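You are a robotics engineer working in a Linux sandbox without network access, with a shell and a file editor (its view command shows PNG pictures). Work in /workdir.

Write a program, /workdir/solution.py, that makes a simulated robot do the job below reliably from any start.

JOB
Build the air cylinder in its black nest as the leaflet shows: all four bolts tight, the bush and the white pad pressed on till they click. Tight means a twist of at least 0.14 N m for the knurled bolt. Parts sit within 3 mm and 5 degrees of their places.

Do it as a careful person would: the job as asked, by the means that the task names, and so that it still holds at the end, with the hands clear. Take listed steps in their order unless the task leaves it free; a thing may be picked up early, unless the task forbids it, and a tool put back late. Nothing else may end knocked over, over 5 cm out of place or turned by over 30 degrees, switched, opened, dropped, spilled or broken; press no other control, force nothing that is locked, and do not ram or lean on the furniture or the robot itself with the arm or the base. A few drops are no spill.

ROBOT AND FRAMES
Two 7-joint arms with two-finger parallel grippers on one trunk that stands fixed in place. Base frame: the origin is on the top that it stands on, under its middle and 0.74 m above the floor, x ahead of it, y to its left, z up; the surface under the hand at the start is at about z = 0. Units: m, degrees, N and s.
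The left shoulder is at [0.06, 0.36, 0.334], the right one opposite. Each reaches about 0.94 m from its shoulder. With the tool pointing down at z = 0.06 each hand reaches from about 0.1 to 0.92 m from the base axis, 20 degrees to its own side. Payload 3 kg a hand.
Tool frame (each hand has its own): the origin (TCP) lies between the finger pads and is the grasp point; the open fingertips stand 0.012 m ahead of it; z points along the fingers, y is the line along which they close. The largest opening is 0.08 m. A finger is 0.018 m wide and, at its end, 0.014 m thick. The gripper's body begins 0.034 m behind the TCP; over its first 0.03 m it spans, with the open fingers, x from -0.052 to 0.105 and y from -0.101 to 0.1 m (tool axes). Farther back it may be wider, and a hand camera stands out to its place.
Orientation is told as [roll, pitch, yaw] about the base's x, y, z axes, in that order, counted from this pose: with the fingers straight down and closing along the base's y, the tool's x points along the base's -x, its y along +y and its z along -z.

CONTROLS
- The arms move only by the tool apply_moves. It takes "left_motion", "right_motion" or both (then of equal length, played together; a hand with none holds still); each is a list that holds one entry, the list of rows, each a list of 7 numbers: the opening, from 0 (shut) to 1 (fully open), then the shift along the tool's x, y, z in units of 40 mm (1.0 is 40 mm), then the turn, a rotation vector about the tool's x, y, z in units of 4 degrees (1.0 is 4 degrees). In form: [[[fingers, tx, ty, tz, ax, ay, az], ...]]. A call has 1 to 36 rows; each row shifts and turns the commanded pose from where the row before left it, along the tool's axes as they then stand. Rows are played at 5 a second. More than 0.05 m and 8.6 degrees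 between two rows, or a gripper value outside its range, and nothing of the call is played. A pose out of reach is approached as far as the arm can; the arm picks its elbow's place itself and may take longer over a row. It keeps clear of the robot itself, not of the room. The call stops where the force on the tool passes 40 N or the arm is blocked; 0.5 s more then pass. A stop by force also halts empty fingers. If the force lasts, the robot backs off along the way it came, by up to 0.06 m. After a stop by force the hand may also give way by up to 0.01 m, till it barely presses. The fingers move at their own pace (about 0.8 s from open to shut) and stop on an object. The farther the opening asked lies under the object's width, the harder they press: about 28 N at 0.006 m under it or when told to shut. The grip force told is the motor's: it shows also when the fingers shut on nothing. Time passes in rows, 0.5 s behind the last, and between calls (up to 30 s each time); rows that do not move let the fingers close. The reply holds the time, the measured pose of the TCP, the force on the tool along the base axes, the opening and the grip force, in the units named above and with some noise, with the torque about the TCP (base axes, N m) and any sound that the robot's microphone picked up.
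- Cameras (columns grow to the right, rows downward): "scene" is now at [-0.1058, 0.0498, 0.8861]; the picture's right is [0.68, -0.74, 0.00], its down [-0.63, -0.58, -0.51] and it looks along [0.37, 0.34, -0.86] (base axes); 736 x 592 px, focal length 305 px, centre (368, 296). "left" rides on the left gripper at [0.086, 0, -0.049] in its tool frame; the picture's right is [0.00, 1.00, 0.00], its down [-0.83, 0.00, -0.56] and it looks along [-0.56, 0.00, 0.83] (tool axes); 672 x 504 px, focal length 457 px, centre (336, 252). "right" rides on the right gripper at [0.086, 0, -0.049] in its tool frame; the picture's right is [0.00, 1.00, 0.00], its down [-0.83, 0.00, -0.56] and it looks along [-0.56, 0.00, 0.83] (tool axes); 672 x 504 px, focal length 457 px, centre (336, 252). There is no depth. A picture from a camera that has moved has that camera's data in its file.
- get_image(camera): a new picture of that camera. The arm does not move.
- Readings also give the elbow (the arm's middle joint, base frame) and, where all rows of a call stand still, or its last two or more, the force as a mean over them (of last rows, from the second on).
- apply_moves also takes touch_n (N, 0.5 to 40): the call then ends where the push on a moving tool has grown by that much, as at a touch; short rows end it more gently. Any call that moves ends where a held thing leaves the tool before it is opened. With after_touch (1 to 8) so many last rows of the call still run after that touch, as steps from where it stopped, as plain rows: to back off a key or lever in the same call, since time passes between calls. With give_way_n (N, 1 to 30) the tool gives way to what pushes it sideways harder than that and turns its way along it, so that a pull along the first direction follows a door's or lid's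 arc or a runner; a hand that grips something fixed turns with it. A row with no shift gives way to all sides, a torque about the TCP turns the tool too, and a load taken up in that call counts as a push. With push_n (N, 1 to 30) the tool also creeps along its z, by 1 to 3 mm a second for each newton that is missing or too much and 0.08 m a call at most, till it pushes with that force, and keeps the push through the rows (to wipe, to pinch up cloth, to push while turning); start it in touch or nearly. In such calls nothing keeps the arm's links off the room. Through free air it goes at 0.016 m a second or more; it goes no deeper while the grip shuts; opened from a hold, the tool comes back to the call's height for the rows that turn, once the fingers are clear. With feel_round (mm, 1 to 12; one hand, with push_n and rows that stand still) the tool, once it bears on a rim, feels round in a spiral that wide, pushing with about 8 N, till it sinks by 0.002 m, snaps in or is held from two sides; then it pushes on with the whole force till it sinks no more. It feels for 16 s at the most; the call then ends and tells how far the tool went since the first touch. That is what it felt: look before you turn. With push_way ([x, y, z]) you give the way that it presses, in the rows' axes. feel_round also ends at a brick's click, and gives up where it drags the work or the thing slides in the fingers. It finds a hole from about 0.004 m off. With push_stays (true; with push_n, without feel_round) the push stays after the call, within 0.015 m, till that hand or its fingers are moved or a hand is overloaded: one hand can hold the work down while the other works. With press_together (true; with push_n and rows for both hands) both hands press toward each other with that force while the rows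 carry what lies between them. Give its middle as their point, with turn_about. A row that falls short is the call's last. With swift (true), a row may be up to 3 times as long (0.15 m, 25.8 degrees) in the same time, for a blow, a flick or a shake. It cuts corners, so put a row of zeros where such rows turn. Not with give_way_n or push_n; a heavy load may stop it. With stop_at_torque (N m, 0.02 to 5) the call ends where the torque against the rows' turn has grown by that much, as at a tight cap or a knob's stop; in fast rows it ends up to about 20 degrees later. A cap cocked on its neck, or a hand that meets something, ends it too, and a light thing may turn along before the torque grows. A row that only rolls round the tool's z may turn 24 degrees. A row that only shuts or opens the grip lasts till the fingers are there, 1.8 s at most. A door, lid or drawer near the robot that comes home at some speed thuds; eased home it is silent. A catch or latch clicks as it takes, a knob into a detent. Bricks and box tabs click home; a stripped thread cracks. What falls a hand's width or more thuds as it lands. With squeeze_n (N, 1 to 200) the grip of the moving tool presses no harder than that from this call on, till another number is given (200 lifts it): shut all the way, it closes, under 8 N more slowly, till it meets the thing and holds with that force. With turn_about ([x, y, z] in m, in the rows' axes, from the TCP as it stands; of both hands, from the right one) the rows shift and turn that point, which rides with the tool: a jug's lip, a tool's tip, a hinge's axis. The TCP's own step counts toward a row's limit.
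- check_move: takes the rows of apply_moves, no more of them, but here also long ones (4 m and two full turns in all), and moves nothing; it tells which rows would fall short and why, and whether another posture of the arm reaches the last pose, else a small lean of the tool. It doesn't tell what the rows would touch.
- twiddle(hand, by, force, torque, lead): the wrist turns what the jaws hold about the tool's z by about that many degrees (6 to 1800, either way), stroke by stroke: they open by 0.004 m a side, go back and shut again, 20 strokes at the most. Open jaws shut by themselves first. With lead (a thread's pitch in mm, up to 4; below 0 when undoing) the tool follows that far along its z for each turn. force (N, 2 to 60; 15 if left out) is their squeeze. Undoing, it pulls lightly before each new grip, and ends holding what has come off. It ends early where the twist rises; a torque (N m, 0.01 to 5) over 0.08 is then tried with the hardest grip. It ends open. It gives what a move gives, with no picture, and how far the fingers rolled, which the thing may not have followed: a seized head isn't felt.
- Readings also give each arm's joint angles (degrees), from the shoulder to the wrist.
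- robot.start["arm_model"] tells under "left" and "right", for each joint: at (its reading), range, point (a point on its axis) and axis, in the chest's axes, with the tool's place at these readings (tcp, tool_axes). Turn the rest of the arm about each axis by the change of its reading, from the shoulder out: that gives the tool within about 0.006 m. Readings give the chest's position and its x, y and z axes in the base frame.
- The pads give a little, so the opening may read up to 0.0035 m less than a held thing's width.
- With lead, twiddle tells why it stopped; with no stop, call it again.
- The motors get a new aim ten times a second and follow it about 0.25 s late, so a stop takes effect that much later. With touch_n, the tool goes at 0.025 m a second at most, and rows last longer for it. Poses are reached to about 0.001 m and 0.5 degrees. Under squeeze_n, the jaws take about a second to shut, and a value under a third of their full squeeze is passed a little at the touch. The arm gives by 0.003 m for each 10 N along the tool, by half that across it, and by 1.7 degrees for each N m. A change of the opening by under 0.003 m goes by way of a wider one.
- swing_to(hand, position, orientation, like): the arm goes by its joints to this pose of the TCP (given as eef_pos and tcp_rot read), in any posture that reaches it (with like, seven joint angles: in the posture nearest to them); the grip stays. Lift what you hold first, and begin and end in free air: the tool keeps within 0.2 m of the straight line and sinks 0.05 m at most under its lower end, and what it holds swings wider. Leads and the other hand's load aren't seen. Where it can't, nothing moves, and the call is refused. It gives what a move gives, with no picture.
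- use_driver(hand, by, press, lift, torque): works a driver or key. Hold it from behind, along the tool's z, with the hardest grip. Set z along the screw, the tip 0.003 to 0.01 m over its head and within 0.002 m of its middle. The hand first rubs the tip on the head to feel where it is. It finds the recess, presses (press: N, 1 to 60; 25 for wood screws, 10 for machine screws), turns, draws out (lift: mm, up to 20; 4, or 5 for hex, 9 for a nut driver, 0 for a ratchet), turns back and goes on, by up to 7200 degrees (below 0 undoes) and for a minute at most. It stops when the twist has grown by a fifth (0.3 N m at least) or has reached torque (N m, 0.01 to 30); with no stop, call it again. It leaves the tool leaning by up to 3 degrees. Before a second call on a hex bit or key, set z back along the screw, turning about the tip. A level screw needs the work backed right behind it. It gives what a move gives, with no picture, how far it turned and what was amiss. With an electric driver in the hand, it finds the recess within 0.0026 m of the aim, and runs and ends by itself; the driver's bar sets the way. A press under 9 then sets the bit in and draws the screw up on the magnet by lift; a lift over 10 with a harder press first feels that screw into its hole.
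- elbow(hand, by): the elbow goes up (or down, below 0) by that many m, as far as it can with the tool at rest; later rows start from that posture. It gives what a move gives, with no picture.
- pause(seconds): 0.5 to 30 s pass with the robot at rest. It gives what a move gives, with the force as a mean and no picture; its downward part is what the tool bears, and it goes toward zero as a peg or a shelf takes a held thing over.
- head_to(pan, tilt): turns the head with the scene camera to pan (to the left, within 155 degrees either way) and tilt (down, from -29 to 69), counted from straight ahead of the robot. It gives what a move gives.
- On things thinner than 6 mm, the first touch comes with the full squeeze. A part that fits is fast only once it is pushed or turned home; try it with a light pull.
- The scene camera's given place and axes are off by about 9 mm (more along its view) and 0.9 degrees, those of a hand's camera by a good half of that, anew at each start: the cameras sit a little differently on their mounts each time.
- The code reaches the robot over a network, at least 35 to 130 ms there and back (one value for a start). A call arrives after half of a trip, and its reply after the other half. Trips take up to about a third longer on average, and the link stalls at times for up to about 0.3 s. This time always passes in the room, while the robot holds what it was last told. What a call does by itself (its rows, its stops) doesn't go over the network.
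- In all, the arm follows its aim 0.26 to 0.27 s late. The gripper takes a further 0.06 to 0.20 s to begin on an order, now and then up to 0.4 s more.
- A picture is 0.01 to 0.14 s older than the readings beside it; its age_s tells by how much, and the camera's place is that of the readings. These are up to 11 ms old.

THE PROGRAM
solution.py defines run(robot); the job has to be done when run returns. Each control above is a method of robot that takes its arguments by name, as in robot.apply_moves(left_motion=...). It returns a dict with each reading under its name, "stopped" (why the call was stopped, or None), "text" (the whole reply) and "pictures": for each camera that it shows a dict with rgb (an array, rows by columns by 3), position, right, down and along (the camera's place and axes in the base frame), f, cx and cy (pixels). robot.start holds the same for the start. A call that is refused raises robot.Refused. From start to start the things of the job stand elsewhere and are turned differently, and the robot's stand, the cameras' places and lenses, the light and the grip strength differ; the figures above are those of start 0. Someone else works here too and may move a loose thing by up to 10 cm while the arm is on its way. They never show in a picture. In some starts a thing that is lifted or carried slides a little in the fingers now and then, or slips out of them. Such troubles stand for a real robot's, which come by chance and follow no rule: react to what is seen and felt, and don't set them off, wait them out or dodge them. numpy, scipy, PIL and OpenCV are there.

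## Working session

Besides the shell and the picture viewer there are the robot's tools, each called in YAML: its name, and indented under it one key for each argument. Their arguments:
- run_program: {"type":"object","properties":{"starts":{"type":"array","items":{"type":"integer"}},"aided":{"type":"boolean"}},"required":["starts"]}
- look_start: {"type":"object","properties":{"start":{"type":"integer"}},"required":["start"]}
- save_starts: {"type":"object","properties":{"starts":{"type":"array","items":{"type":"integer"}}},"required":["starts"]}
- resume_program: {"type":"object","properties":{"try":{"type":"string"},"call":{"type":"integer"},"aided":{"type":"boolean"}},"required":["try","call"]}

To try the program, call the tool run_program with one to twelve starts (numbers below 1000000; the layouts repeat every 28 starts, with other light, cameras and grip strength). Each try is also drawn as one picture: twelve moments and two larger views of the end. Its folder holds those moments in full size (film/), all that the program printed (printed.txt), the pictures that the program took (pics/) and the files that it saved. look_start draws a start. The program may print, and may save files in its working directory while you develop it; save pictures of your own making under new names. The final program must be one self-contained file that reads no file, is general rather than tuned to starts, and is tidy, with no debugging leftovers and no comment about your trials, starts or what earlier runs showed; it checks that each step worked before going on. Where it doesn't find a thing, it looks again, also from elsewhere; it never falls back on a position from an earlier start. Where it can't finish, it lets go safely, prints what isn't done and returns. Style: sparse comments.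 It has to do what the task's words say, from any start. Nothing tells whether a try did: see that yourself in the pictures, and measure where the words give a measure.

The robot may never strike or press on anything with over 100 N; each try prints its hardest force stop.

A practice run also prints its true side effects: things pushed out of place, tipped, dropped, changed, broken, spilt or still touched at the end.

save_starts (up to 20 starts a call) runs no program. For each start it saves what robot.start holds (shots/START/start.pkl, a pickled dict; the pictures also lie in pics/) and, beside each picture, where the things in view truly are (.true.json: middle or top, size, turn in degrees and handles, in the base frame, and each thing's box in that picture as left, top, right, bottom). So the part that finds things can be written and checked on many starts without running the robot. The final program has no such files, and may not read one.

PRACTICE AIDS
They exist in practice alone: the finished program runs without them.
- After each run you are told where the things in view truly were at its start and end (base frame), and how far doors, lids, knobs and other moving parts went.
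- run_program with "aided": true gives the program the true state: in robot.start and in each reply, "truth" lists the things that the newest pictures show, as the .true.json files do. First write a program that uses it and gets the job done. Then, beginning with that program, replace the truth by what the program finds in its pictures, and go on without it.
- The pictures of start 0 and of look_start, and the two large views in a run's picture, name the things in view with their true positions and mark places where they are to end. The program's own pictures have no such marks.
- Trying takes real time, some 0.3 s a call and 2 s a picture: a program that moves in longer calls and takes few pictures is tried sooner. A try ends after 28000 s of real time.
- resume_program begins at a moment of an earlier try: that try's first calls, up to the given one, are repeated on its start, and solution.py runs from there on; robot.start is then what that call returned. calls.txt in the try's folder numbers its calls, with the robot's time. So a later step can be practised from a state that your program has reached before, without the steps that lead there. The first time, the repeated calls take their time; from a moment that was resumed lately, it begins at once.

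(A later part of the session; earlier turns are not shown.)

```bash
cd /workdir && ls src dev && wc -l src/*.py && cat src/00_head.py src/10_kin.py src/20_room.py
```

```text
dev:
ba0.py
base.py
cal0.py
cal2.py
calall.py
clut.py
det.py
detsum.py
dry.py
dry2.py
e1.py
e10.py
e11.py
e2.py
e3.py
e4.py
e5.py
e6.py
e7.py
e8.py
e9.py
hard.py
held.py
hk.py
hook.py
kin.py
leaflet.png
lg.sh
lib.py
meas.py
mk.sh
modes.py
mont.py
plan0.py
probe.py
prof.py
ref.py
selfc.py
show.py
srch.py
st.sh
sub.py
tw.sh
why.py

src:
00_head.py
10_kin.py
20_room.py
30_shapes.py
40_view.py
50_find.py
60_plan.py
70_arm.py
80_job.py
    74 src/00_head.py
   117 src/10_kin.py
   136 src/20_room.py
   225 src/30_shapes.py
   269 src/40_view.py
   227 src/50_find.py
   338 src/60_plan.py
   184 src/70_arm.py
   665 src/80_job.py
  2235 total
"""Builds the air cylinder in its nest, in the leaflet's order.

Lengths are in metres and angles in degrees, in the robot's base frame unless said otherwise.
"""
import itertools
from contextlib import suppress
from dataclasses import dataclass, replace
from functools import cache, cached_property, partial

import cv2
import numpy as np
from scipy import ndimage
from scipy.spatial.transform import Rotation

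MM = 0.001
UP = np.array([0.0, 0.0, 1.0])
HANDS = ("left", "right")


class Trouble(Exception):
    """A step did not work."""


class Dropped(Trouble):
    """The hand has lost its part."""


class Missing(Trouble):
    """A thing cannot be found."""


def vec(*values):
    return np.hstack(values).astype(float)


def norm(v, axis=-1):
    return np.linalg.norm(v, axis=axis)


def unit(v):
    return v / np.maximum(norm(v)[..., None], 1e-12)


def wrap(angle, period=360.0):
    return (angle + period / 2) % period - period / 2


def rz(angle):
    a = np.radians(angle)
    c, s, o = np.cos(a), np.sin(a), np.zeros_like(a)
    return np.stack([c, -s, o, s, c, o, o, o, o + 1], -1).reshape(np.shape(a) + (3, 3))


def ry(angle):
    a = np.radians(angle)
    c, s, o = np.cos(a), np.sin(a), np.zeros_like(a)
    return np.stack([c, o, s, o, o + 1, o, -s, o, c], -1).reshape(np.shape(a) + (3, 3))


def turned(rotvec):
    return Rotation.from_rotvec(rotvec, degrees=True).as_matrix()


def turn_of(R):
    return Rotation.from_matrix(R).as_rotvec(degrees=True)


DOWN = np.diag([-1.0, 1.0, -1.0])


def tool_axes(yaw, pitch=0.0):
    return rz(yaw) @ ry(pitch) @ DOWN


# ---------------------------------------------------------------- the arms' geometry
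# The left arm is the mirror image of the right one.

SIDE = {"left": vec(1, -1, 1), "right": vec(1, 1, 1)}
SENSE = {"left": vec(-1, 1, -1, 1, -1, 1, -1), "right": np.ones(7)}
SHOULDER = vec(0.06, -0.36, 0.334)
UPPER_ARM, FOREARM, WRIST = vec(0.0825, 0, 0.316), vec(-0.0825, 0, 0.384), vec(-0.088, 0, 0.207)
Q_MIN, Q_MAX = vec(-164, -99, -164, 6, -164, -33, -209), vec(164, 99, 164, 174, 164, 179, 119)
CAMERA_AT, CAMERA_AXES = vec(0.086, 0, -0.049), ry(-34.09) @ rz(90.0)
TIP = 0.012
FULL_OPENING = 0.08

# Balls that cover the links: link, centre and radius in mm.
LINK_BALLS = np.array([
    [0, 0, 0, -300, 80], [0, -70, 0, -300, 85], [0, 0, 0, -235, 68],
    [1, 0, 0, -180, 60], [1, 0, -5, -130, 60], [1, 0, -45, -70, 58], [1, 0, -30, 0, 60], [1, 0, -75, 0, 58],
    [2, 0, 75, 0, 58], [2, 0, 30, 0, 60], [2, 0, 45, 70, 58], [2, 0, 5, 130, 60], [2, 0, 0, 190, 60],
    [3, -70, 10, -75, 57], [3, -35, 45, -35, 53], [3, 0, 20, 0, 56], [3, 0, 60, 0, 55],
    [4, 0, -20, 0, 56], [4, 0, -60, 0, 55], [4, -35, -45, 35, 53], [4, -70, -10, 75, 57], [4, -82, 0, 120, 60],
    [5, 0, 0, -220, 58], [5, 0, 40, -180, 48], [5, 0, 75, -140, 32], [5, 0, 88, -100, 32], [5, 0, 92, -60, 36],
    [5, 0, 82, 0, 51], [5, 0, 40, 0, 52],
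    [6, 0, 0, 0, 52], [6, -45, 0, 0, 48], [6, -88, 0, -38, 48], [6, -88, 0, 15, 48], [6, -88, 0, 70, 48],
], float)
BALL_LINK, BALL_AT, BALL_R = LINK_BALLS[:, 0].astype(int), LINK_BALLS[:, 1:4] * MM, LINK_BALLS[:, 4] * MM

# Balls that cover the gripper's body and its camera, in the tool frame.
PALM = MM * np.array(
    [[0, y, -66, 32] for y in np.linspace(-72, 72, 7)] + [[0, y, -92, 32] for y in np.linspace(-70, 70, 5)]
    + [[0, -60, -125, 30], [-27, 0, -60, 26], [60, 0, -105, 18], [85, 0, -88, 18], [92, 0, -62, 27]])


def link_frames(hand, q):
    """Origins and axes of links 0 to 6 and of the tool, for one posture or many."""
    t = np.moveaxis(np.asarray(q, float) * SENSE[hand], -1, 0)
    axes = [rz(0 * t[0])]
    for turn, angle in zip((rz, ry, rz, ry, rz, ry, rz), t):
        axes.append(axes[-1] @ turn(angle))
    shoulder = axes[0] @ (SHOULDER * SIDE[hand])
    elbow = shoulder + axes[3] @ UPPER_ARM
    wrist = elbow + axes[4] @ FOREARM
    origins = [shoulder] * 3 + [elbow] * 2 + [wrist] * 2 + [wrist + axes[6] @ WRIST]
    return np.stack(origins, -2), np.stack(axes, -3)


def tool_pose(hand, q):
    origins, axes = link_frames(hand, q)
    return origins[..., 7, :], axes[..., 7, :, :]


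def arm_balls(hand, q):
    """Centres of the link balls followed by the palm balls."""
    origins, axes = link_frames(hand, q)
    link = np.r_[BALL_LINK, [7] * len(PALM)]
    local = np.vstack([BALL_AT, PALM[:, :3]]) * SIDE[hand]
    return origins[..., link, :] + np.einsum("...kij,kj->...ki", axes[..., link, :, :], local)


ARM_R = np.r_[BALL_R, PALM[:, 3]]


@cache
def hand_balls(hand, opening):
    """A finer cover of the gripper in the tool frame: palm, its lower face, camera and fingers."""
    face = [[x, y, -39, 5] for x in np.linspace(-20, 20, 5) for y in np.linspace(-97, 97, 19)]
    face += [[x, y, z, 5] for x, z in ((-34, -39), (-47, -39), (-47, -58)) for y in (-15, 0, 15)]
    camera = [[x, y, -42 - 0.67 * (102 - x), 5] for x in (70, 81, 92, 102) for y in (-17, -6, 6, 17)]
    fingers = [[x, side * (opening / MM / 2 + y), z, 3]
               for side in (1, -1) for x in (-6.5, 0, 6.5)
               for z, thick in ((9, 14), (2, 16), (-6, 19), (-14, 23), (-22, 26), (-30, 27))
               for y in (3, thick - 3)]
    return np.vstack([PALM * vec(SIDE[hand], 1), MM * np.array(face + camera + fingers)])


def postures(hand, p, R, step=2.0):
    """All postures that put the tool at a pose, sampled over the last joint."""
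    last = np.arange(Q_MIN[6], Q_MAX[6], step)
    t7, branch = np.tile(last * SENSE[hand][6], 2), np.repeat([1, -1], len(last))
    R6 = R @ rz(-t7)
    reach = p - R6 @ WRIST - SHOULDER * SIDE[hand]
    a, b = norm(UPPER_ARM), norm(FOREARM)
    with np.errstate(invalid="ignore"):
        t4 = np.degrees(np.arccos((norm(reach) ** 2 - a * a - b * b) / (2 * a * b))
                        + np.arctan2(UPPER_ARM[0], UPPER_ARM[2]) - np.arctan2(FOREARM[0], FOREARM[2]))
        v4, v6 = ry(-t4) @ UPPER_ARM + FOREARM, np.einsum("nji,nj->ni", R6, reach)
        t6 = np.degrees(branch * np.arccos(v4[:, 2] / np.hypot(v6[:, 0], v6[:, 2]))
                        - np.arctan2(v6[:, 0], v6[:, 2]))
        t6 = wrap(t6 - 90) + 90
        v5 = np.einsum("nij,nj->ni", ry(t6), v6)
        t5 = wrap(np.degrees(np.arctan2(v4[:, 1], v4[:, 0]) - np.arctan2(v5[:, 1], v5[:, 0])))
    R3 = R6 @ ry(-t6) @ rz(-t5) @ ry(-t4)
    found = []
    for s in (1, -1):
        t1, t3 = np.arctan2(s * R3[:, 1, 2], s * R3[:, 0, 2]), np.arctan2(s * R3[:, 2, 1], -s * R3[:, 2, 0])
        t2 = s * np.arccos(np.clip(R3[:, 2, 2], -1, 1))
        found.append(np.stack([*np.degrees([t1, t2, t3]), t4, t5, t6, t7], 1) * SENSE[hand])
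    q = np.concatenate(found)
    return q[joint_room(q) >= 0]


def joint_room(q):
    return np.minimum(q - Q_MIN, Q_MAX - q).min(-1)


def jacobian(hand, q):
    origins, axes = link_frames(hand, q)
    spin = np.stack([axes[..., k + 1, :, 2 - k % 2] for k in range(7)], -2) * SENSE[hand][:, None]
    shift = np.cross(spin, origins[..., 7:, :] - origins[..., 1:, :])
    return np.swapaxes(np.concatenate([shift, spin], -1), -1, -2)


def own_gap(balls):
    """Least gap between the parts of one arm that can meet."""
    link = np.r_[BALL_LINK, [7] * len(PALM)]
    i, j = np.nonzero((link[:, None] <= 2) & (link >= 5) | (link[:, None] == 5) & (link == 7))
    return (norm(balls[..., i, :] - balls[..., j, :]) - ARM_R[i] - ARM_R[j]).min(-1)


# ---------------------------------------------------------------- obstacles and paths

ARM_GAP = 0.012
OWN_GAP = 0.02
WALL_TRIM = 0.05
LEAFLET_WIDTH, LEAFLET_DEPTH, LEAFLET_HEIGHT, LEAFLET_LEAN = 0.42, 0.19, 0.27, 0.575
MAST = np.array([[-0.03 - 0.09 * z, 0.02 * z, z, 0.09 if z > 0.7 else 0.06] for z in np.linspace(0, 0.95, 16)])
FIELD_FROM, FIELD_TO, VOXEL = vec(-0.1, -0.8, 0), vec(0.8, 1.0, 0.5), 0.01
PARKED = vec(0, -50, 0, 100, 0, 110, 0)


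def block(xy, top, half=(0, 0), radius=0.0, yaw=0.0):
    """An upright obstacle whose outline is a rectangle grown by a radius."""
    return vec(xy[:2], yaw, half, radius, top)


ARM_FEET = [block(SHOULDER * SIDE[hand] - vec(0.04, 0, 0), 0.1, (0.045, 0.01), 0.085) for hand in HANDS]
# The robot does not let its hands into these.
FOOT_ZONES = [block(vec(0.066, -0.354, 0) * SIDE[hand], 0.155, radius=0.0955) for hand in HANDS]


def block_gaps(blocks, points):
    """Distances from points to each block, along a new last axis."""
    x, y, yaw, hx, hy, radius, top = np.reshape(blocks, (-1, 7)).T
    dx, dy = points[..., 0, None] - x, points[..., 1, None] - y
    c, s = np.cos(np.radians(yaw)), np.sin(np.radians(yaw))
    u, v = np.abs(dx * c + dy * s) - hx, np.abs(dy * c - dx * s) - hy
    aside = np.hypot(np.maximum(u, 0), np.maximum(v, 0)) + np.minimum(np.maximum(u, v), 0) - radius
    above = points[..., 2, None] - top
    return np.hypot(np.maximum(aside, 0), np.maximum(above, 0)) + np.minimum(np.maximum(aside, above), 0)


@dataclass
class Room:
    """What an arm has to keep clear of. Clutter is a field of distances to all that has no model.
    Shunned postures are those that it has failed to reach or to work from."""
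    left_wall: float
    front_wall: float
    leaflets: tuple = ()
    blocks: tuple = ()
    balls: tuple = tuple(MAST)
    clutter: np.ndarray = None
    shunned: tuple = ()

    def gap(self, centres, radii):
        x, y, z = np.moveaxis(centres, -1, 0)
        trim = WALL_TRIM * np.clip(-x / 0.05, 0, 1)
        gap = np.minimum(self.left_wall - trim - y, self.front_wall - x)
        for leaflet in self.leaflets:
            u, v, _ = np.moveaxis(leaflet.local(centres), -1, 0)
            face = (z * LEAFLET_LEAN - u - 4 * MM) / np.hypot(LEAFLET_LEAN, 1)
            gap = np.minimum(gap, np.maximum(np.maximum(face, np.abs(v) - LEAFLET_WIDTH / 2), z - LEAFLET_HEIGHT))
        flat = centres.reshape(-1, 3)
        low, high = flat.min(0) - 0.15, flat.max(0) + 0.15
        balls = np.reshape(self.balls, (-1, 4))
        balls = balls[((balls[:, :3] + balls[:, 3:] > low) & (balls[:, :3] - balls[:, 3:] < high)).all(1)]
        if len(balls):
            square = (centres ** 2).sum(-1)[..., None] - 2 * centres @ balls[:, :3].T + (balls[:, :3] ** 2).sum(1)
            gap = np.minimum(gap, (np.sqrt(np.abs(square)) - balls[:, 3]).min(-1))
        if len(self.blocks):
            near = z - radii < np.reshape(self.blocks, (-1, 7))[:, 6].max() + 0.05
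            gap[near] = np.minimum(gap[near], block_gaps(self.blocks, centres[near]).min(-1))
        if self.clutter is not None:
            cells = np.moveaxis((centres - FIELD_FROM) / VOXEL, -1, 0)
            gap = np.minimum(gap, ndimage.map_coordinates(self.clutter, cells, order=1, mode="nearest"))
        return (gap - radii).min(-1)

    def spare(self, hand, q):
        """Room that the arm's links have beyond the least allowed; negative where they lack it."""
        balls = arm_balls(hand, q)
        moving = np.nonzero(BALL_LINK >= 2)[0]
        centres, radii = balls[..., moving, :], BALL_R[moving]
        outside = np.minimum(self.gap(centres, radii), (centres[..., 2] - radii).min(-1))
        return np.minimum(outside - ARM_GAP, own_gap(balls) - OWN_GAP)

    def dislike(self, q):
        return 8 * (np.abs(q[:, None] - np.reshape(self.shunned, (-1, 7))).max(-1) < 20).sum(-1)


def placed(balls, p, R):
    """Centres of tool-frame balls for one tool pose or many."""
    return p[..., None, :] + balls[:, :3] @ np.swapaxes(R, -1, -2)


def between(a, b, step):
    return np.linspace(a, b, int(np.abs(b - a).max() / step) + 2)


def find_path(hand, start, goal, spare, tries):
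    """Postures from start to goal whose straight connections are clear: by one short detour, else by RRT-Connect."""
    ends = np.array([start, goal])
    lack = np.minimum(spare(ends), 0) - 0.001

    def clear_part(a, b):
        q = between(a, b, 2.0)
        excused = (lack * np.clip(1.5 - np.abs(q[:, None] - ends).max(-1) / 16, 0, 1)).min(1)
        bad = np.nonzero(spare(q) < excused)[0]
        return q if not len(bad) else q[:bad[0]]

    def joined(a, b):
        q = clear_part(a, b)
        return len(q) > 0 and np.allclose(q[-1], b)

    def grow(tree, target):
        branch = min(tree, key=lambda nodes: norm(nodes[-1] - target))
        q = clear_part(branch[-1], target)
        if len(q) < 2:
            return None
        tree.append(branch + [q[-1] if np.allclose(q[-1], target) else q[len(q) * 3 // 4]])
        return tree[-1]

    if joined(start, goal):
        return [goal]
    random = np.random.default_rng()
    detours = np.linspace(start, goal, 600) + random.normal(0, random.uniform(3, 30, (600, 1)), (600, 7))
    detours = detours[(joint_room(detours) > 3) & (spare(detours) > 0)]
    lengths = norm(detours - start) + norm(detours - goal) + 200 * tool_pose(hand, detours)[0][:, 2]
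    for detour in detours[np.argsort(lengths)[:80]]:
        if joined(start, detour) and joined(detour, goal):
            return [detour, goal]
    trees = [[[start]], [[goal]]]
    for k in range(tries):
        around = start + (goal - start) * random.uniform()
        target = np.clip(around + random.normal(0, 10 + 3 * np.sqrt(k), 7), Q_MIN + 3, Q_MAX - 3)
        first = grow(trees[k % 2], target)
        second = first and grow(trees[1 - k % 2], first[-1])
        if second and np.allclose(first[-1], second[-1]):
            nodes = (first + second[-2::-1])[::-1 if k % 2 else 1]
            path, at = [], 0
            while at < len(nodes) - 1:
                at = next(j for j in range(len(nodes) - 1, at, -1) if j == at + 1 or joined(nodes[at], nodes[j]))
                path.append(nodes[at])
            return path
    return None
```

```bash
cd /workdir && cat src/30_shapes.py src/40_view.py
```

```text
# ---------------------------------------------------------------- the things' shapes

CORNERS = np.array([[1, 1], [-1, -1], [1, -1], [-1, 1]])
BOLT_HOLES = 21.5 * CORNERS


@dataclass
class Solid:
    """A rectangle grown by a radius that changes with the height; a cylinder if the rectangle is a point."""
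    radii: np.ndarray
    heights: np.ndarray
    at: np.ndarray
    half: np.ndarray

    def holds(self, points, skin):
        off = np.abs(points[..., :2] - self.at) - self.half
        aside = norm(np.maximum(off, 0)) + np.minimum(off.max(-1), 0)
        z = points[..., 2]
        return ((aside < np.interp(z, self.heights, self.radii) + skin)
                & (z > self.heights[0] - skin) & (z < self.heights[-1] + skin))

    def rims(self):
        """Points of the level edges, each followed by the edge's direction."""
        found = []
        for r, z in zip(self.radii, self.heights):
            if not self.half.any():
                for a in np.linspace(0, 2 * np.pi, 4 * int(4 + r / MM / 2), endpoint=False):
                    found.append(vec(self.at + r * vec(np.cos(a), np.sin(a)), z, -np.sin(a), np.cos(a), 0))
                continue
            for out, side in itertools.product(np.eye(2), (1, -1)):
                along = out[::-1]
                for s in np.linspace(-0.9, 0.9, int(self.half @ along / MM / 2) + 2):
                    offset = side * out * (self.half + r) + s * along * self.half
                    found.append(vec(self.at + offset, z, along, 0))
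        return found

    def flanks(self, eye):
        """The same for the upright edges, or for a round solid's outlines as seen from a point."""
        found = []
        to_eye = eye[:2] - self.at
        for k in np.nonzero((np.diff(self.heights) > 3 * MM) & (np.diff(self.radii) == 0))[0]:
            r, low, high = self.radii[k], *self.heights[k:k + 2]
            if self.half.any():
                feet = [corner * (self.half + r * out) for corner in CORNERS for out in np.eye(2) if r]
            else:
                angles = np.arctan2(to_eye[1], to_eye[0]) + vec(1, -1) * np.arccos(min(r / norm(to_eye), 1))
                feet = [r * vec(np.cos(a), np.sin(a)) for a in angles if norm(to_eye) > 1.5 * r]
            for z in np.linspace(low, high, int(np.sqrt((high - low) / MM) * 2) + 3)[1:-1]:
                found += [(*(self.at + foot), z, 0, 0, 1) for foot in feet]
        return found


def solid(*profile, at=(0, 0), half=(0, 0)):
    """From (radius, height) pairs, going up, in mm."""
    return Solid(*np.transpose(profile) * MM, vec(at) * MM, vec(half) * MM)


class Shape:
    def __init__(self, bodies, hollows=(), rims=None):
        self.bodies, self.hollows = bodies, hollows
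        self.height = max(s.heights[-1] for s in bodies)
        self.radius = max(norm(np.abs(s.at) + s.half) + s.radii.max() for s in bodies)
        self.is_square = bool(bodies[0].half.any())
        self.rims = np.array(rims or [row for s in (*bodies, *hollows) for row in s.rims()])

    def holds(self, points):
        inside = np.any([s.holds(points, -0.03 * MM) for s in self.bodies], 0)
        for s in self.hollows:
            inside[inside] = ~s.holds(points[inside], 0.03 * MM)
        return inside


SHAPES = {
    "nest": Shape([solid((0, 0), (0, 7.7), half=(47.8, 57.7)),
                   *[solid((0, 8), (0, 18), at=at, half=half) for at, half in (
                       ((34.2, 0), (2.8, 29)), ((0, 34.2), (29, 2.8)), ((0, -34.2), (29, 2.8)),
                       ((-33.4, 20), (2, 9)), ((-33.4, -20), (2, 9)))]]),
    "rear head": Shape([solid((2, 0), (2, 24), half=(27, 27)), solid((0, 7), (0, 17), at=(-36.5, 0), half=(7.5, 5))],
                       [solid((13.3, 14.2), (13.3, 17.2), (14.1, 18), (19.3, 18), (19.3, 22.5), (20.8, 24)),
                        *[solid((3.1, 4), (3.1, 21.7), (5.4, 24), at=at) for at in BOLT_HOLES]]),
    "cushion ring": Shape([solid((12.1, 0), (13, 0.9), (13, 8.7), (12, 9.7))], [solid((4.95, 0), (4.95, 9.7))]),
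    "barrel": Shape([solid((18.4, 0), (19, 0.6), (19, 69.4), (18.4, 70))],
                    [solid((17, 0), (16, 1), (16, 69), (17, 70))]),
    "piston": Shape([solid((13.6, 0), (15.5, 1.9), (15.5, 5.5), (15.5, 8.7), (15.5, 13.5), (5, 13.6), (5, 110.6),
                           (3.6, 112))]),
    "magnet ring": Shape([solid((13.3, 0), (13.9, 0.6), (13.9, 8.7), (13.4, 9.2))],
                         [solid((6.45, 0), (5.45, 1), (5.45, 8.2), (6.45, 9.2))]),
    "spring": Shape([solid((11, 2), (11, 38))]),
    "front head": Shape([solid((2, 0), (2, 22), half=(27, 27))],
                        [solid((20.8, 0), (19.3, 1.5), (19.3, 6), (9.2, 6), (8.2, 7), (8.2, 21), (9.2, 22)),
                         *[solid((3.3, 0), (3.3, 20.9), (4.45, 22), at=at) for at in BOLT_HOLES]]),
    "bush": Shape([solid((6.8, 0), (8, 1.2), (8, 12.8), (12, 12.8), (12, 20.8), (11.6, 21.2))],
                  [solid((5.35, 0), (5.35, 20.8), (5.75, 21.2))]),
    "bolt": Shape([solid((2.2, 0), (2.9, 0.8), (2.9, 22), (2.9, 94), (5.75, 94), (5.75, 107), (8.85, 107.2),
                         (8.85, 121.1), (8, 122))]),
    "wiper ring": Shape([solid((9.5, 0), (10, 0.5), (10, 8.5), (9.5, 9))], [solid((6, 0), (6, 9))]),
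    "pad": Shape([solid((10.4, 0), (11, 0.6), (11, 18.5), (8.5, 21))], [solid((6.2, 0), (5.2, 1), (5.2, 12))]),
    "bolt block": Shape([solid((0, 0), (0, 55), half=(85, 18))]),
    "leaflet": Shape([solid((0, 0), (0, 4), at=(4, 0), half=(4, LEAFLET_WIDTH / MM / 2))]),
    "pads": Shape([solid((0, 0), (0, 1))], rims=[
        *[vec(MM * vec(9, y, z), 0, 0, 1) for y in (-54.35, -49.4, 49.4, 54.35) for z in np.linspace(2, 7.5, 8)],
        *[vec(MM * vec(9, side * y, 9.75), 0, 1, 0) for side in (1, -1) for y in np.linspace(44, 52, 8)]]),
}
REVERSIBLE = ("cushion ring", "barrel", "magnet ring", "spring", "wiper ring")
LYING_TILT = dict.fromkeys(SHAPES, 90.0) | {"piston": 96.0, "bush": 71.0, "bolt": 86.8}


@dataclass(eq=False)
class Thing:
    """A shape at a place: the middle of its foot, and its axes."""
    kind: str
    at: np.ndarray
    axes: np.ndarray

    @property
    def shape(self):
        return SHAPES[self.kind]

    @property
    def axis(self):
        return self.axes[:, 2]

    @property
    def middle(self):
        return self.at + self.axis * self.shape.height / 2

    @property
    def top(self):
        return self.at + self.axis * self.shape.height

    @property
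    def yaw(self):
        return np.degrees(np.arctan2(-self.axes[0, 1], self.axes[1, 1]))

    @property
    def tilt(self):
        return round(np.degrees(np.arctan2(norm(self.axis[:2]), self.axis[2])), 3)

    @property
    def floor(self):
        return self.at[2] + (self.shape.rims[:, :3] @ self.axes[2]).min()

    @property
    def is_fallen(self):
        return self.tilt > 8

    @property
    def is_low(self):
        return self.shape.height < 0.03

    @property
    def symmetry(self):
        """The least turn about the vertical that leaves it as it is; 0 if any does."""
        if abs(self.axis[2]) < 0.99:
            return 180 if self.kind in REVERSIBLE and abs(self.tilt - 90) < 1 else 360
        return {"front head": 90}.get(self.kind, 360 * self.shape.is_square)

    @property
    def size(self):
        return np.hypot(self.shape.radius, self.shape.height / 2)

    def local(self, points):
        return (points - self.at) @ self.axes

    def shifted(self, shift):
        return replace(self, at=self.at + shift)

    def moved(self, twist):
        """Shifted, and turned about its middle by a rotation vector."""
        turn = turned(twist[3:])
        return Thing(self.kind, self.middle + twist[:3] + turn @ (self.at - self.middle), turn @ self.axes)

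    def blocks(self):
        if self.is_fallen:
            top = max(self.at[2], self.top[2]) + self.shape.radius * norm(self.axis[:2])
            return [block(self.middle, top, (norm((self.middle - self.at)[:2]), 0), self.shape.radius, self.yaw)]
        return [block(self.at + self.axes @ vec(s.at, z), self.at[2] + z, s.half, r, self.yaw)
                for s in self.shape.bodies for k, (r, z) in enumerate(zip(s.radii, s.heights))
                if (s.radii[k + 1:] < r).all()]

    def balls(self):
        """Balls that cover it."""
        body = self.shape.bodies[0]
        if self.shape.is_square:
            points, radii = self.shape.rims[::3, :3], 5 * MM
        else:
            heights = np.linspace(0, self.shape.height, int(self.shape.height / 0.012) + 2)
            rings = np.interp(heights, body.heights, body.radii)[:, None, None] * rz(np.arange(0, 360, 45))[:, 0]
            points, radii = (rings + heights[:, None, None] * UP).reshape(-1, 3), 2 * MM
        return np.c_[self.at + points @ self.axes.T, np.full(len(points), radii)]

    def carried(self, at, axes):
        """From a tool's frame into the base frame."""
        return Thing(self.kind, at + axes @ self.at, axes @ self.axes)

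    def in_tool(self, at, axes):
        return Thing(self.kind, (self.at - at) @ axes, axes.T @ self.axes)

    def edges(self, eye):
        rows = np.vstack([self.shape.rims, *[row for s in self.shape.bodies for row in s.flanks(self.local(eye))]])
        return self.at + rows[:, :3] @ self.axes.T, rows[:, 3:] @ self.axes.T

    def hides(self, points, eye):
        ray, to_middle = unit(eye - points), self.middle - points
        nearest = (to_middle * ray).sum(-1)
        chord = np.sqrt(np.maximum(self.size ** 2 - (to_middle ** 2).sum(-1) + nearest ** 2, 0))
        first, last = np.maximum(nearest - chord, 0), nearest + chord
        hit = last > first
        if not hit.any():
            return hit
        along = first[hit, None] + (last - first)[hit, None] * np.linspace(0.02, 1, 48) ** 1.6
        hit[hit] = self.shape.holds(self.local(points[hit, None] + along[..., None] * ray[hit, None])).any(-1)
        return hit


def standing(kind, xy, yaw=0.0, z=0.0):
    return Thing(kind, vec(xy[:2], z), rz(yaw))


def resting(kind, xy, yaw, tilt, floor=0.0):
    """Tipped over toward that yaw, with its middle over a place."""
    thing = Thing(kind, np.zeros(3), rz(yaw) @ ry(tilt))
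    return replace(thing, at=vec(xy[:2] - thing.middle[:2], floor - thing.floor))


# ---------------------------------------------------------------- pictures

LENS_DOUBT = vec(4 * MM, 4 * MM, 7 * MM, 0.4, 0.4, 0.4)
FINGER = MM * np.array([[x, y, z] for x in (-11, 11) for y, z in ((-2, 13), (15, 13), (-2, -22), (29, -22))])
WOOD_TINT = vec(0.25, -0.44, 4.5)
COLOURS = {
    "wood": [((-0.1, 0.11), (-0.24, 0.17), (-1.3, 0.8)), ((0, 0.18), (-0.42, 0), (-1.4, -0.35))],
    "blue": ((-3, -0.55), (0.6, 3), (-3, 3)),
    "yellow": ((-0.15, 0.12), (-3, -0.55), (-1, 3)),
    "green": ((-3, -0.3), (-3, -0.04), (-1.6, 3)),
    "copper": ((0.05, 0.45), (-0.8, -0.2), (-1.6, 3)),
    "red": ((0.45, 3), (-0.1, 1), (-3, 3)),
    "light": ((-0.36, -0.13), (0.2, 0.6), (-0.45, 3)),
    "dark": ((-0.36, -0.09), (0.18, 0.65), (-4, -0.3)),
}


def grid(xs, ys, step, z=0.0):
    x, y = np.meshgrid(np.arange(*xs, step), np.arange(*ys, step), indexing="ij")
    return np.stack([x, y, np.full_like(x, z)], -1)


class View:
    """A hand camera's picture. Its lens, shared by all that camera's views, holds the mount's error:
    a shift and a turn in the camera's axes."""

    def __init__(self, picture, lens, opening, balls):
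        self.rgb = np.ascontiguousarray(picture["rgb"])
        self.tones = np.sqrt(np.float32(self.rgb) + 10)
        self.given_at = vec(picture["position"])
        self.given_axes = turned(turn_of(np.transpose([picture[k] for k in ("right", "down", "along")])))
        self.f, self.centre = picture["f"], vec(picture["cx"], picture["cy"]) - 0.5
        self.lens, self.opening, self.balls = lens, opening, balls
        self.tool = self.given_axes @ CAMERA_AXES.T
        self.tcp = self.given_at - self.tool @ CAMERA_AT

    @property
    def eye(self):
        return self.given_at + self.given_axes @ self.lens[:3]

    @property
    def axes(self):
        return self.given_axes @ turned(self.lens[3:])

    def project(self, points):
        seen = (points - self.eye) @ self.axes
        return seen[..., :2] / np.maximum(seen[..., 2:], MM) * self.f + self.centre

    def rays(self, pixels):
        axes = self.axes
        return unit((pixels - self.centre) / self.f @ axes[:, :2].T + axes[:, 2])

    def sample(self, image, pixels, smooth=cv2.INTER_LINEAR):
        rows = np.float32(pixels).reshape(len(pixels), -1, 2)
        return cv2.remap(image, rows, None, smooth).reshape(pixels.shape[:-1] + image.shape[2:])

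    def open_pixels(self, fingers=False):
        """Where the robot is not in the picture's way."""
        mask = np.zeros(self.rgb.shape[:2], np.uint8)
        mask[2:-2, 2:-2] = 1
        for side in () if fingers else (1, -1):
            corners = self.tcp + (FINGER + vec(0, self.opening / 2, 0)) * vec(1, side, 1) @ self.tool.T
            cv2.fillConvexPoly(mask, cv2.convexHull(np.int32(self.project(corners).round())), 0)
        eye, axes = self.eye, self.axes
        around = np.linspace(0, 2 * np.pi, 16)[:, None]
        for ball in self.balls[(self.balls[:, :3] - eye) @ axes[:, 2] > self.balls[:, 3]]:
            u = unit(np.cross(ball[:3] - eye, axes[:, 0]))
            v = unit(np.cross(ball[:3] - eye, u))
            outline = self.project(ball[:3] + ball[3] * (u * np.cos(around) + v * np.sin(around)))
            cv2.fillConvexPoly(mask, np.int32(np.clip(outline, -3e4, 3e4)), 0)
        return mask

    def shows(self, points):
        return self.sample(self.open_pixels(), self.project(points), cv2.INTER_NEAREST) > 0

    @cached_property
    def tints(self):
        """Logarithms of red over green, blue over green and green, counted from the table's wood."""
        spots = grid((0.1, 0.42), (-0.55, 0.55), 0.005).reshape(-1, 3)
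        logs = np.log(cv2.GaussianBlur(np.float32(self.rgb), (0, 0), 0.7) + 8)
        tints = logs[..., [0, 2, 1]] - logs[..., 1:2] * np.float32([1, 1, 0])
        seen = self.sample(tints, self.project(spots))[self.shows(spots)]
        seen = np.vstack([seen, tints[::40, ::40].reshape(-1, 3)])
        return tints - np.float32(np.median([WOOD_TINT, *seen[norm((seen - WOOD_TINT)[:, :2]) < 0.2]], 0))

    def colour(self, name):
        """How well each pixel has that colour, from 0 to 1."""
        shares = []
        for low, high in np.float32(COLOURS[name]).reshape(-1, 3, 2).swapaxes(1, 2):
            inside = np.minimum(self.tints - low, high - self.tints) / np.float32([0.05, 0.1, 0.3])
            shares.append(np.minimum(np.minimum(inside[..., 0], inside[..., 1]), inside[..., 2]))
        return np.clip(np.max(shares, 0) + 0.5, 0, 1)

    @cached_property
    def coils(self):
        """The spring as a filled outline."""
        green = self.colour("green")
        count, labels = cv2.connectedComponents(cv2.dilate(np.uint8(green > 0.5), np.ones((5, 5))))
        filled = np.zeros(self.rgb.shape, np.float32)
        for k in range(1, count):
            cv2.fillConvexPoly(filled, cv2.convexHull(np.argwhere((labels == k) & (green > 0.5))[:, ::-1]), (3, 3, 3))
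        return cv2.GaussianBlur(filled, (0, 0), 1)

    @cached_property
    def features(self):
        grey = np.uint8(255 * (cv2.cvtColor(self.rgb, cv2.COLOR_RGB2GRAY) / 255) ** 0.7)
        mask = cv2.erode(self.open_pixels(), np.ones((15, 15)))
        points, looks = cv2.SIFT_create(1200, enable_precise_upscale=True).detectAndCompute(grey, mask)
        return np.array([point.pt for point in points]), looks


# ---------------------------------------------------------------- fitting shapes to edges

PROBE = 0.5


class Edges:
    """The visible edge points of a thing in a view, with the picture's contrast across each of them."""

    def __init__(self, thing, view, others=(), reach=0.0):
        eye = view.eye
        points, directions = thing.edges(eye)
        mask = view.open_pixels(fingers=thing.kind == "pads")
        keep = view.sample(mask, view.project(points), cv2.INTER_NEAREST) > 0
        for other in {thing, *others}:
            keep[keep] = ~other.hides(points[keep], eye)
        self.thing, self.view, self.points = thing, view, points[keep]
        self.pixels = view.project(self.points)
        along = unit(view.project(self.points + 0.1 * MM * directions[keep]) - self.pixels)
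        self.across = along[:, ::-1] * (1, -1)
        self.count = int(reach * view.f / norm(thing.middle - eye) / PROBE) + 8
        self.contrast = np.zeros((len(self.points), 2 * self.count + 1))
        if len(self.points):
            steps = np.arange(-self.count, self.count + 1)[:, None] * PROBE
            line = self.pixels[:, None] + steps * self.across[:, None]
            image = view.coils if thing.kind == "spring" else view.tones
            colour = np.mean([view.sample(image, line + k * along[:, None]) for k in (-1.2, 0, 1.2)], 0)
            slope = norm(ndimage.gaussian_filter1d(colour, 0.6 / PROBE, axis=1, order=1)) / PROBE
            shown = ndimage.minimum_filter1d(view.sample(mask, line, cv2.INTER_NEAREST), 5, axis=1)
            self.contrast = shown * slope / (slope + 1.0)

    def slopes(self, twists):
        """How far each point goes across its edge, in pixels, under each twist of the thing."""
        arms = self.points - self.thing.middle
        shifts = twists[:, None, :3] + np.cross(np.radians(twists[:, None, 3:]), arms)
        return ((self.view.project(self.points + 0.01 * shifts) - self.pixels) * self.across).sum(-1).T / 0.01

    def support(self, offsets):
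        """Summed contrast for each column of offsets."""
        index = np.clip(np.round(offsets / PROBE).astype(int) + self.count, 0, 2 * self.count)
        return np.take_along_axis(self.contrast, index, 1).sum(0)

    def nearest(self, offsets, width):
        """The offset of the edge that the picture shows near each given one, and its weight."""
        left, here, right = self.contrast[:, :-2], self.contrast[:, 1:-1], self.contrast[:, 2:]
        bend = np.minimum(left - 2 * here + right, -1e-9)
        places = (np.arange(1 - self.count, self.count) + (left - right) / bend / 2) * PROBE
        weight = (here > left) * (here >= right) * here ** 2 / (1 + ((places - offsets[:, None]) / width) ** 2) ** 2
        best = np.arange(len(weight)), weight.argmax(1)
        return places[best], weight[best]


def twists(shifts=(), turns=()):
    return np.array([vec(shift, 0, 0, 0) for shift in shifts] + [vec(0, 0, 0, turn) for turn in turns])


def level(shift, turn=0.0):
    """The ways in which a standing thing may be off."""
    return twists(shift * np.eye(3)[:2], [turn * UP] * bool(turn))


def fit(thing, views, doubts, others=(), searched=3):
    """The thing where its edges match the pictures best, and their mean contrast there.

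    Doubts are twists that span how far it may be off; the first few are searched through."""
    spans = norm(doubts[:, :3]) + np.radians(norm(doubts[:, 3:])) * thing.size
    seen = [Edges(thing, view, others, norm(spans)) for view in views]
    seen = [edges for edges in seen if len(edges.points) > 8]
    if not seen:
        return thing, 0.0
    slopes = [edges.slopes(doubts) for edges in seen]
    pixels = np.percentile(np.abs(np.vstack(slopes)), 90, axis=0)[:searched]
    counts = np.ceil(pixels / max(0.7, (np.prod(2 * pixels + 1) / 15000) ** (1 / len(pixels)))).astype(int)
    axes = [np.linspace(-1, 1, 2 * n + 1) for n in counts] + [[0.0]] * (len(doubts) - len(counts))
    trials = np.reshape(np.meshgrid(*axes), (len(doubts), -1))
    x = trials[:, np.argmax(sum(edges.support(J @ trials) for edges, J in zip(seen, slopes)))]
    for _ in range(2):
        guess = thing.moved(x @ doubts)
        seen = [Edges(guess, edges.view, others, 0) for edges in seen]
        slopes = [edges.slopes(doubts) for edges in seen]
        J, step = np.vstack(slopes), np.zeros(len(x))
        for width in (2.0, 1.5, 1.2, 1.0, 1.0):
            found, weight = np.hstack([edges.nearest(part @ step, width) for edges, part in zip(seen, slopes)])
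            step = np.linalg.solve(J.T * weight @ J + np.eye(len(x)), J.T * weight @ found - x)
        x = x + step
    return thing.moved(x @ doubts), float(np.sqrt(weight).sum() / max(len(weight), 1))


def fit_held(held, view, others):
    """A held part as a view shows it. It counts as having slid only if that matches clearly better."""
    x, y, z = view.tool.T
    slack, lean = {"bolt": (1.3, 2.6), "piston": (0.4, 1.2)}.get(held.kind, (0.4, 0.4))
    fits = []
    for shift, turn, handicap in (slack * MM, lean, 0), (4 * MM, 5, 0.08), (9 * MM, 16, 0.14):
        doubts = twists([shift * x, shift * z, 0.4 * MM * y], [turn * y, lean * x, 0.4 * z])[[0, 3, 1, 4, 2, 5]]
        doubts[:, :3] += np.cross(np.radians(doubts[:, 3:]), held.middle - view.tcp)
        seen, contrast = fit(held, [view], doubts, others, searched=4)
        fits.append((contrast - handicap * (2 if held.kind == "spring" else 1), seen))
    return max(fits, key=lambda pair: pair[0])[1]


# ---------------------------------------------------------------- calibrating the hand cameras

PAD_DOUBT = MM * np.array([[5], [6], [1.5]])


def pads_in(view):
    """The open fingers' tips and the light stripes beside their pads."""
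    return Thing("pads", view.tcp, view.tool)


def matched_pixels(a, b):
    if min(len(a.features[0]), len(b.features[0])) < 2:
        return np.zeros((2, 0, 2))
    pairs = [(m.queryIdx, m.trainIdx) for m, second in cv2.BFMatcher().knnMatch(a.features[1], b.features[1], k=2)
             if m.distance < 0.75 * second.distance]
    i, j = np.reshape(pairs, (-1, 2)).astype(int).T
    return np.array([a.features[0][i], b.features[0][j]])


def ray_misses(a, b, pixels):
    base, first, second = unit(b.eye - a.eye), a.rays(pixels[0]), b.rays(pixels[1])
    across = np.cross(base, first), np.cross(base, second)
    return (across[0] * second).sum(1) / np.hypot(norm(across[0]), norm(across[1])) * a.f


def adjust(lenses, pairs, scales, marks=()):
    """One round of robust least squares on the lenses."""
    found = [edges.nearest(np.zeros(len(edges.points)), 2.0)[0] for edges in marks]

    def errors(x):
        for lens, values in zip(lenses, x.reshape(-1, 6)):
            lens[:] = values * LENS_DOUBT
        return np.hstack([ray_misses(*pair) for pair in pairs] + [
            ((edges.view.project(edges.points) - edges.pixels) * edges.across).sum(1) - offsets
            for edges, offsets in zip(marks, found)])

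    x = (np.array(lenses) / LENS_DOUBT).ravel()
    error, step = errors(x), np.zeros(len(x))
    J = np.transpose([errors(x + change / 100) - error for change in np.eye(len(x))]) * 100
    for scale in np.repeat(scales, 6):
        weight = 8 * scale ** 2 / (scale ** 2 + (error + J @ step) ** 2) ** 2
        step = -np.linalg.solve(J.T * weight @ J + np.eye(len(x)), J.T * weight @ error + x)
    errors(x + step)


def calibrate(views, lenses):
    """Sets the lenses so that rays to shared features meet and the pads show where they are."""
    pairs = [(a, b, matched_pixels(a, b)) for a, b in itertools.combinations(views, 2) if norm(a.eye - b.eye) > 0.02]
    adjust(lenses, pairs, (12, 6, 3, 1.5))
    adjust(lenses, pairs, (2, 1))
    for lens in lenses:
        lens[:3] += np.median([
            (view.tcp - fit(pads_in(view), [view], twists(PAD_DOUBT * view.given_axes.T))[0].at) @ view.given_axes
            for view in views if view.lens is lens], 0)
    for _ in range(2):
        adjust(lenses, pairs, (2, 1), [Edges(pads_in(view), view) for view in views])
```

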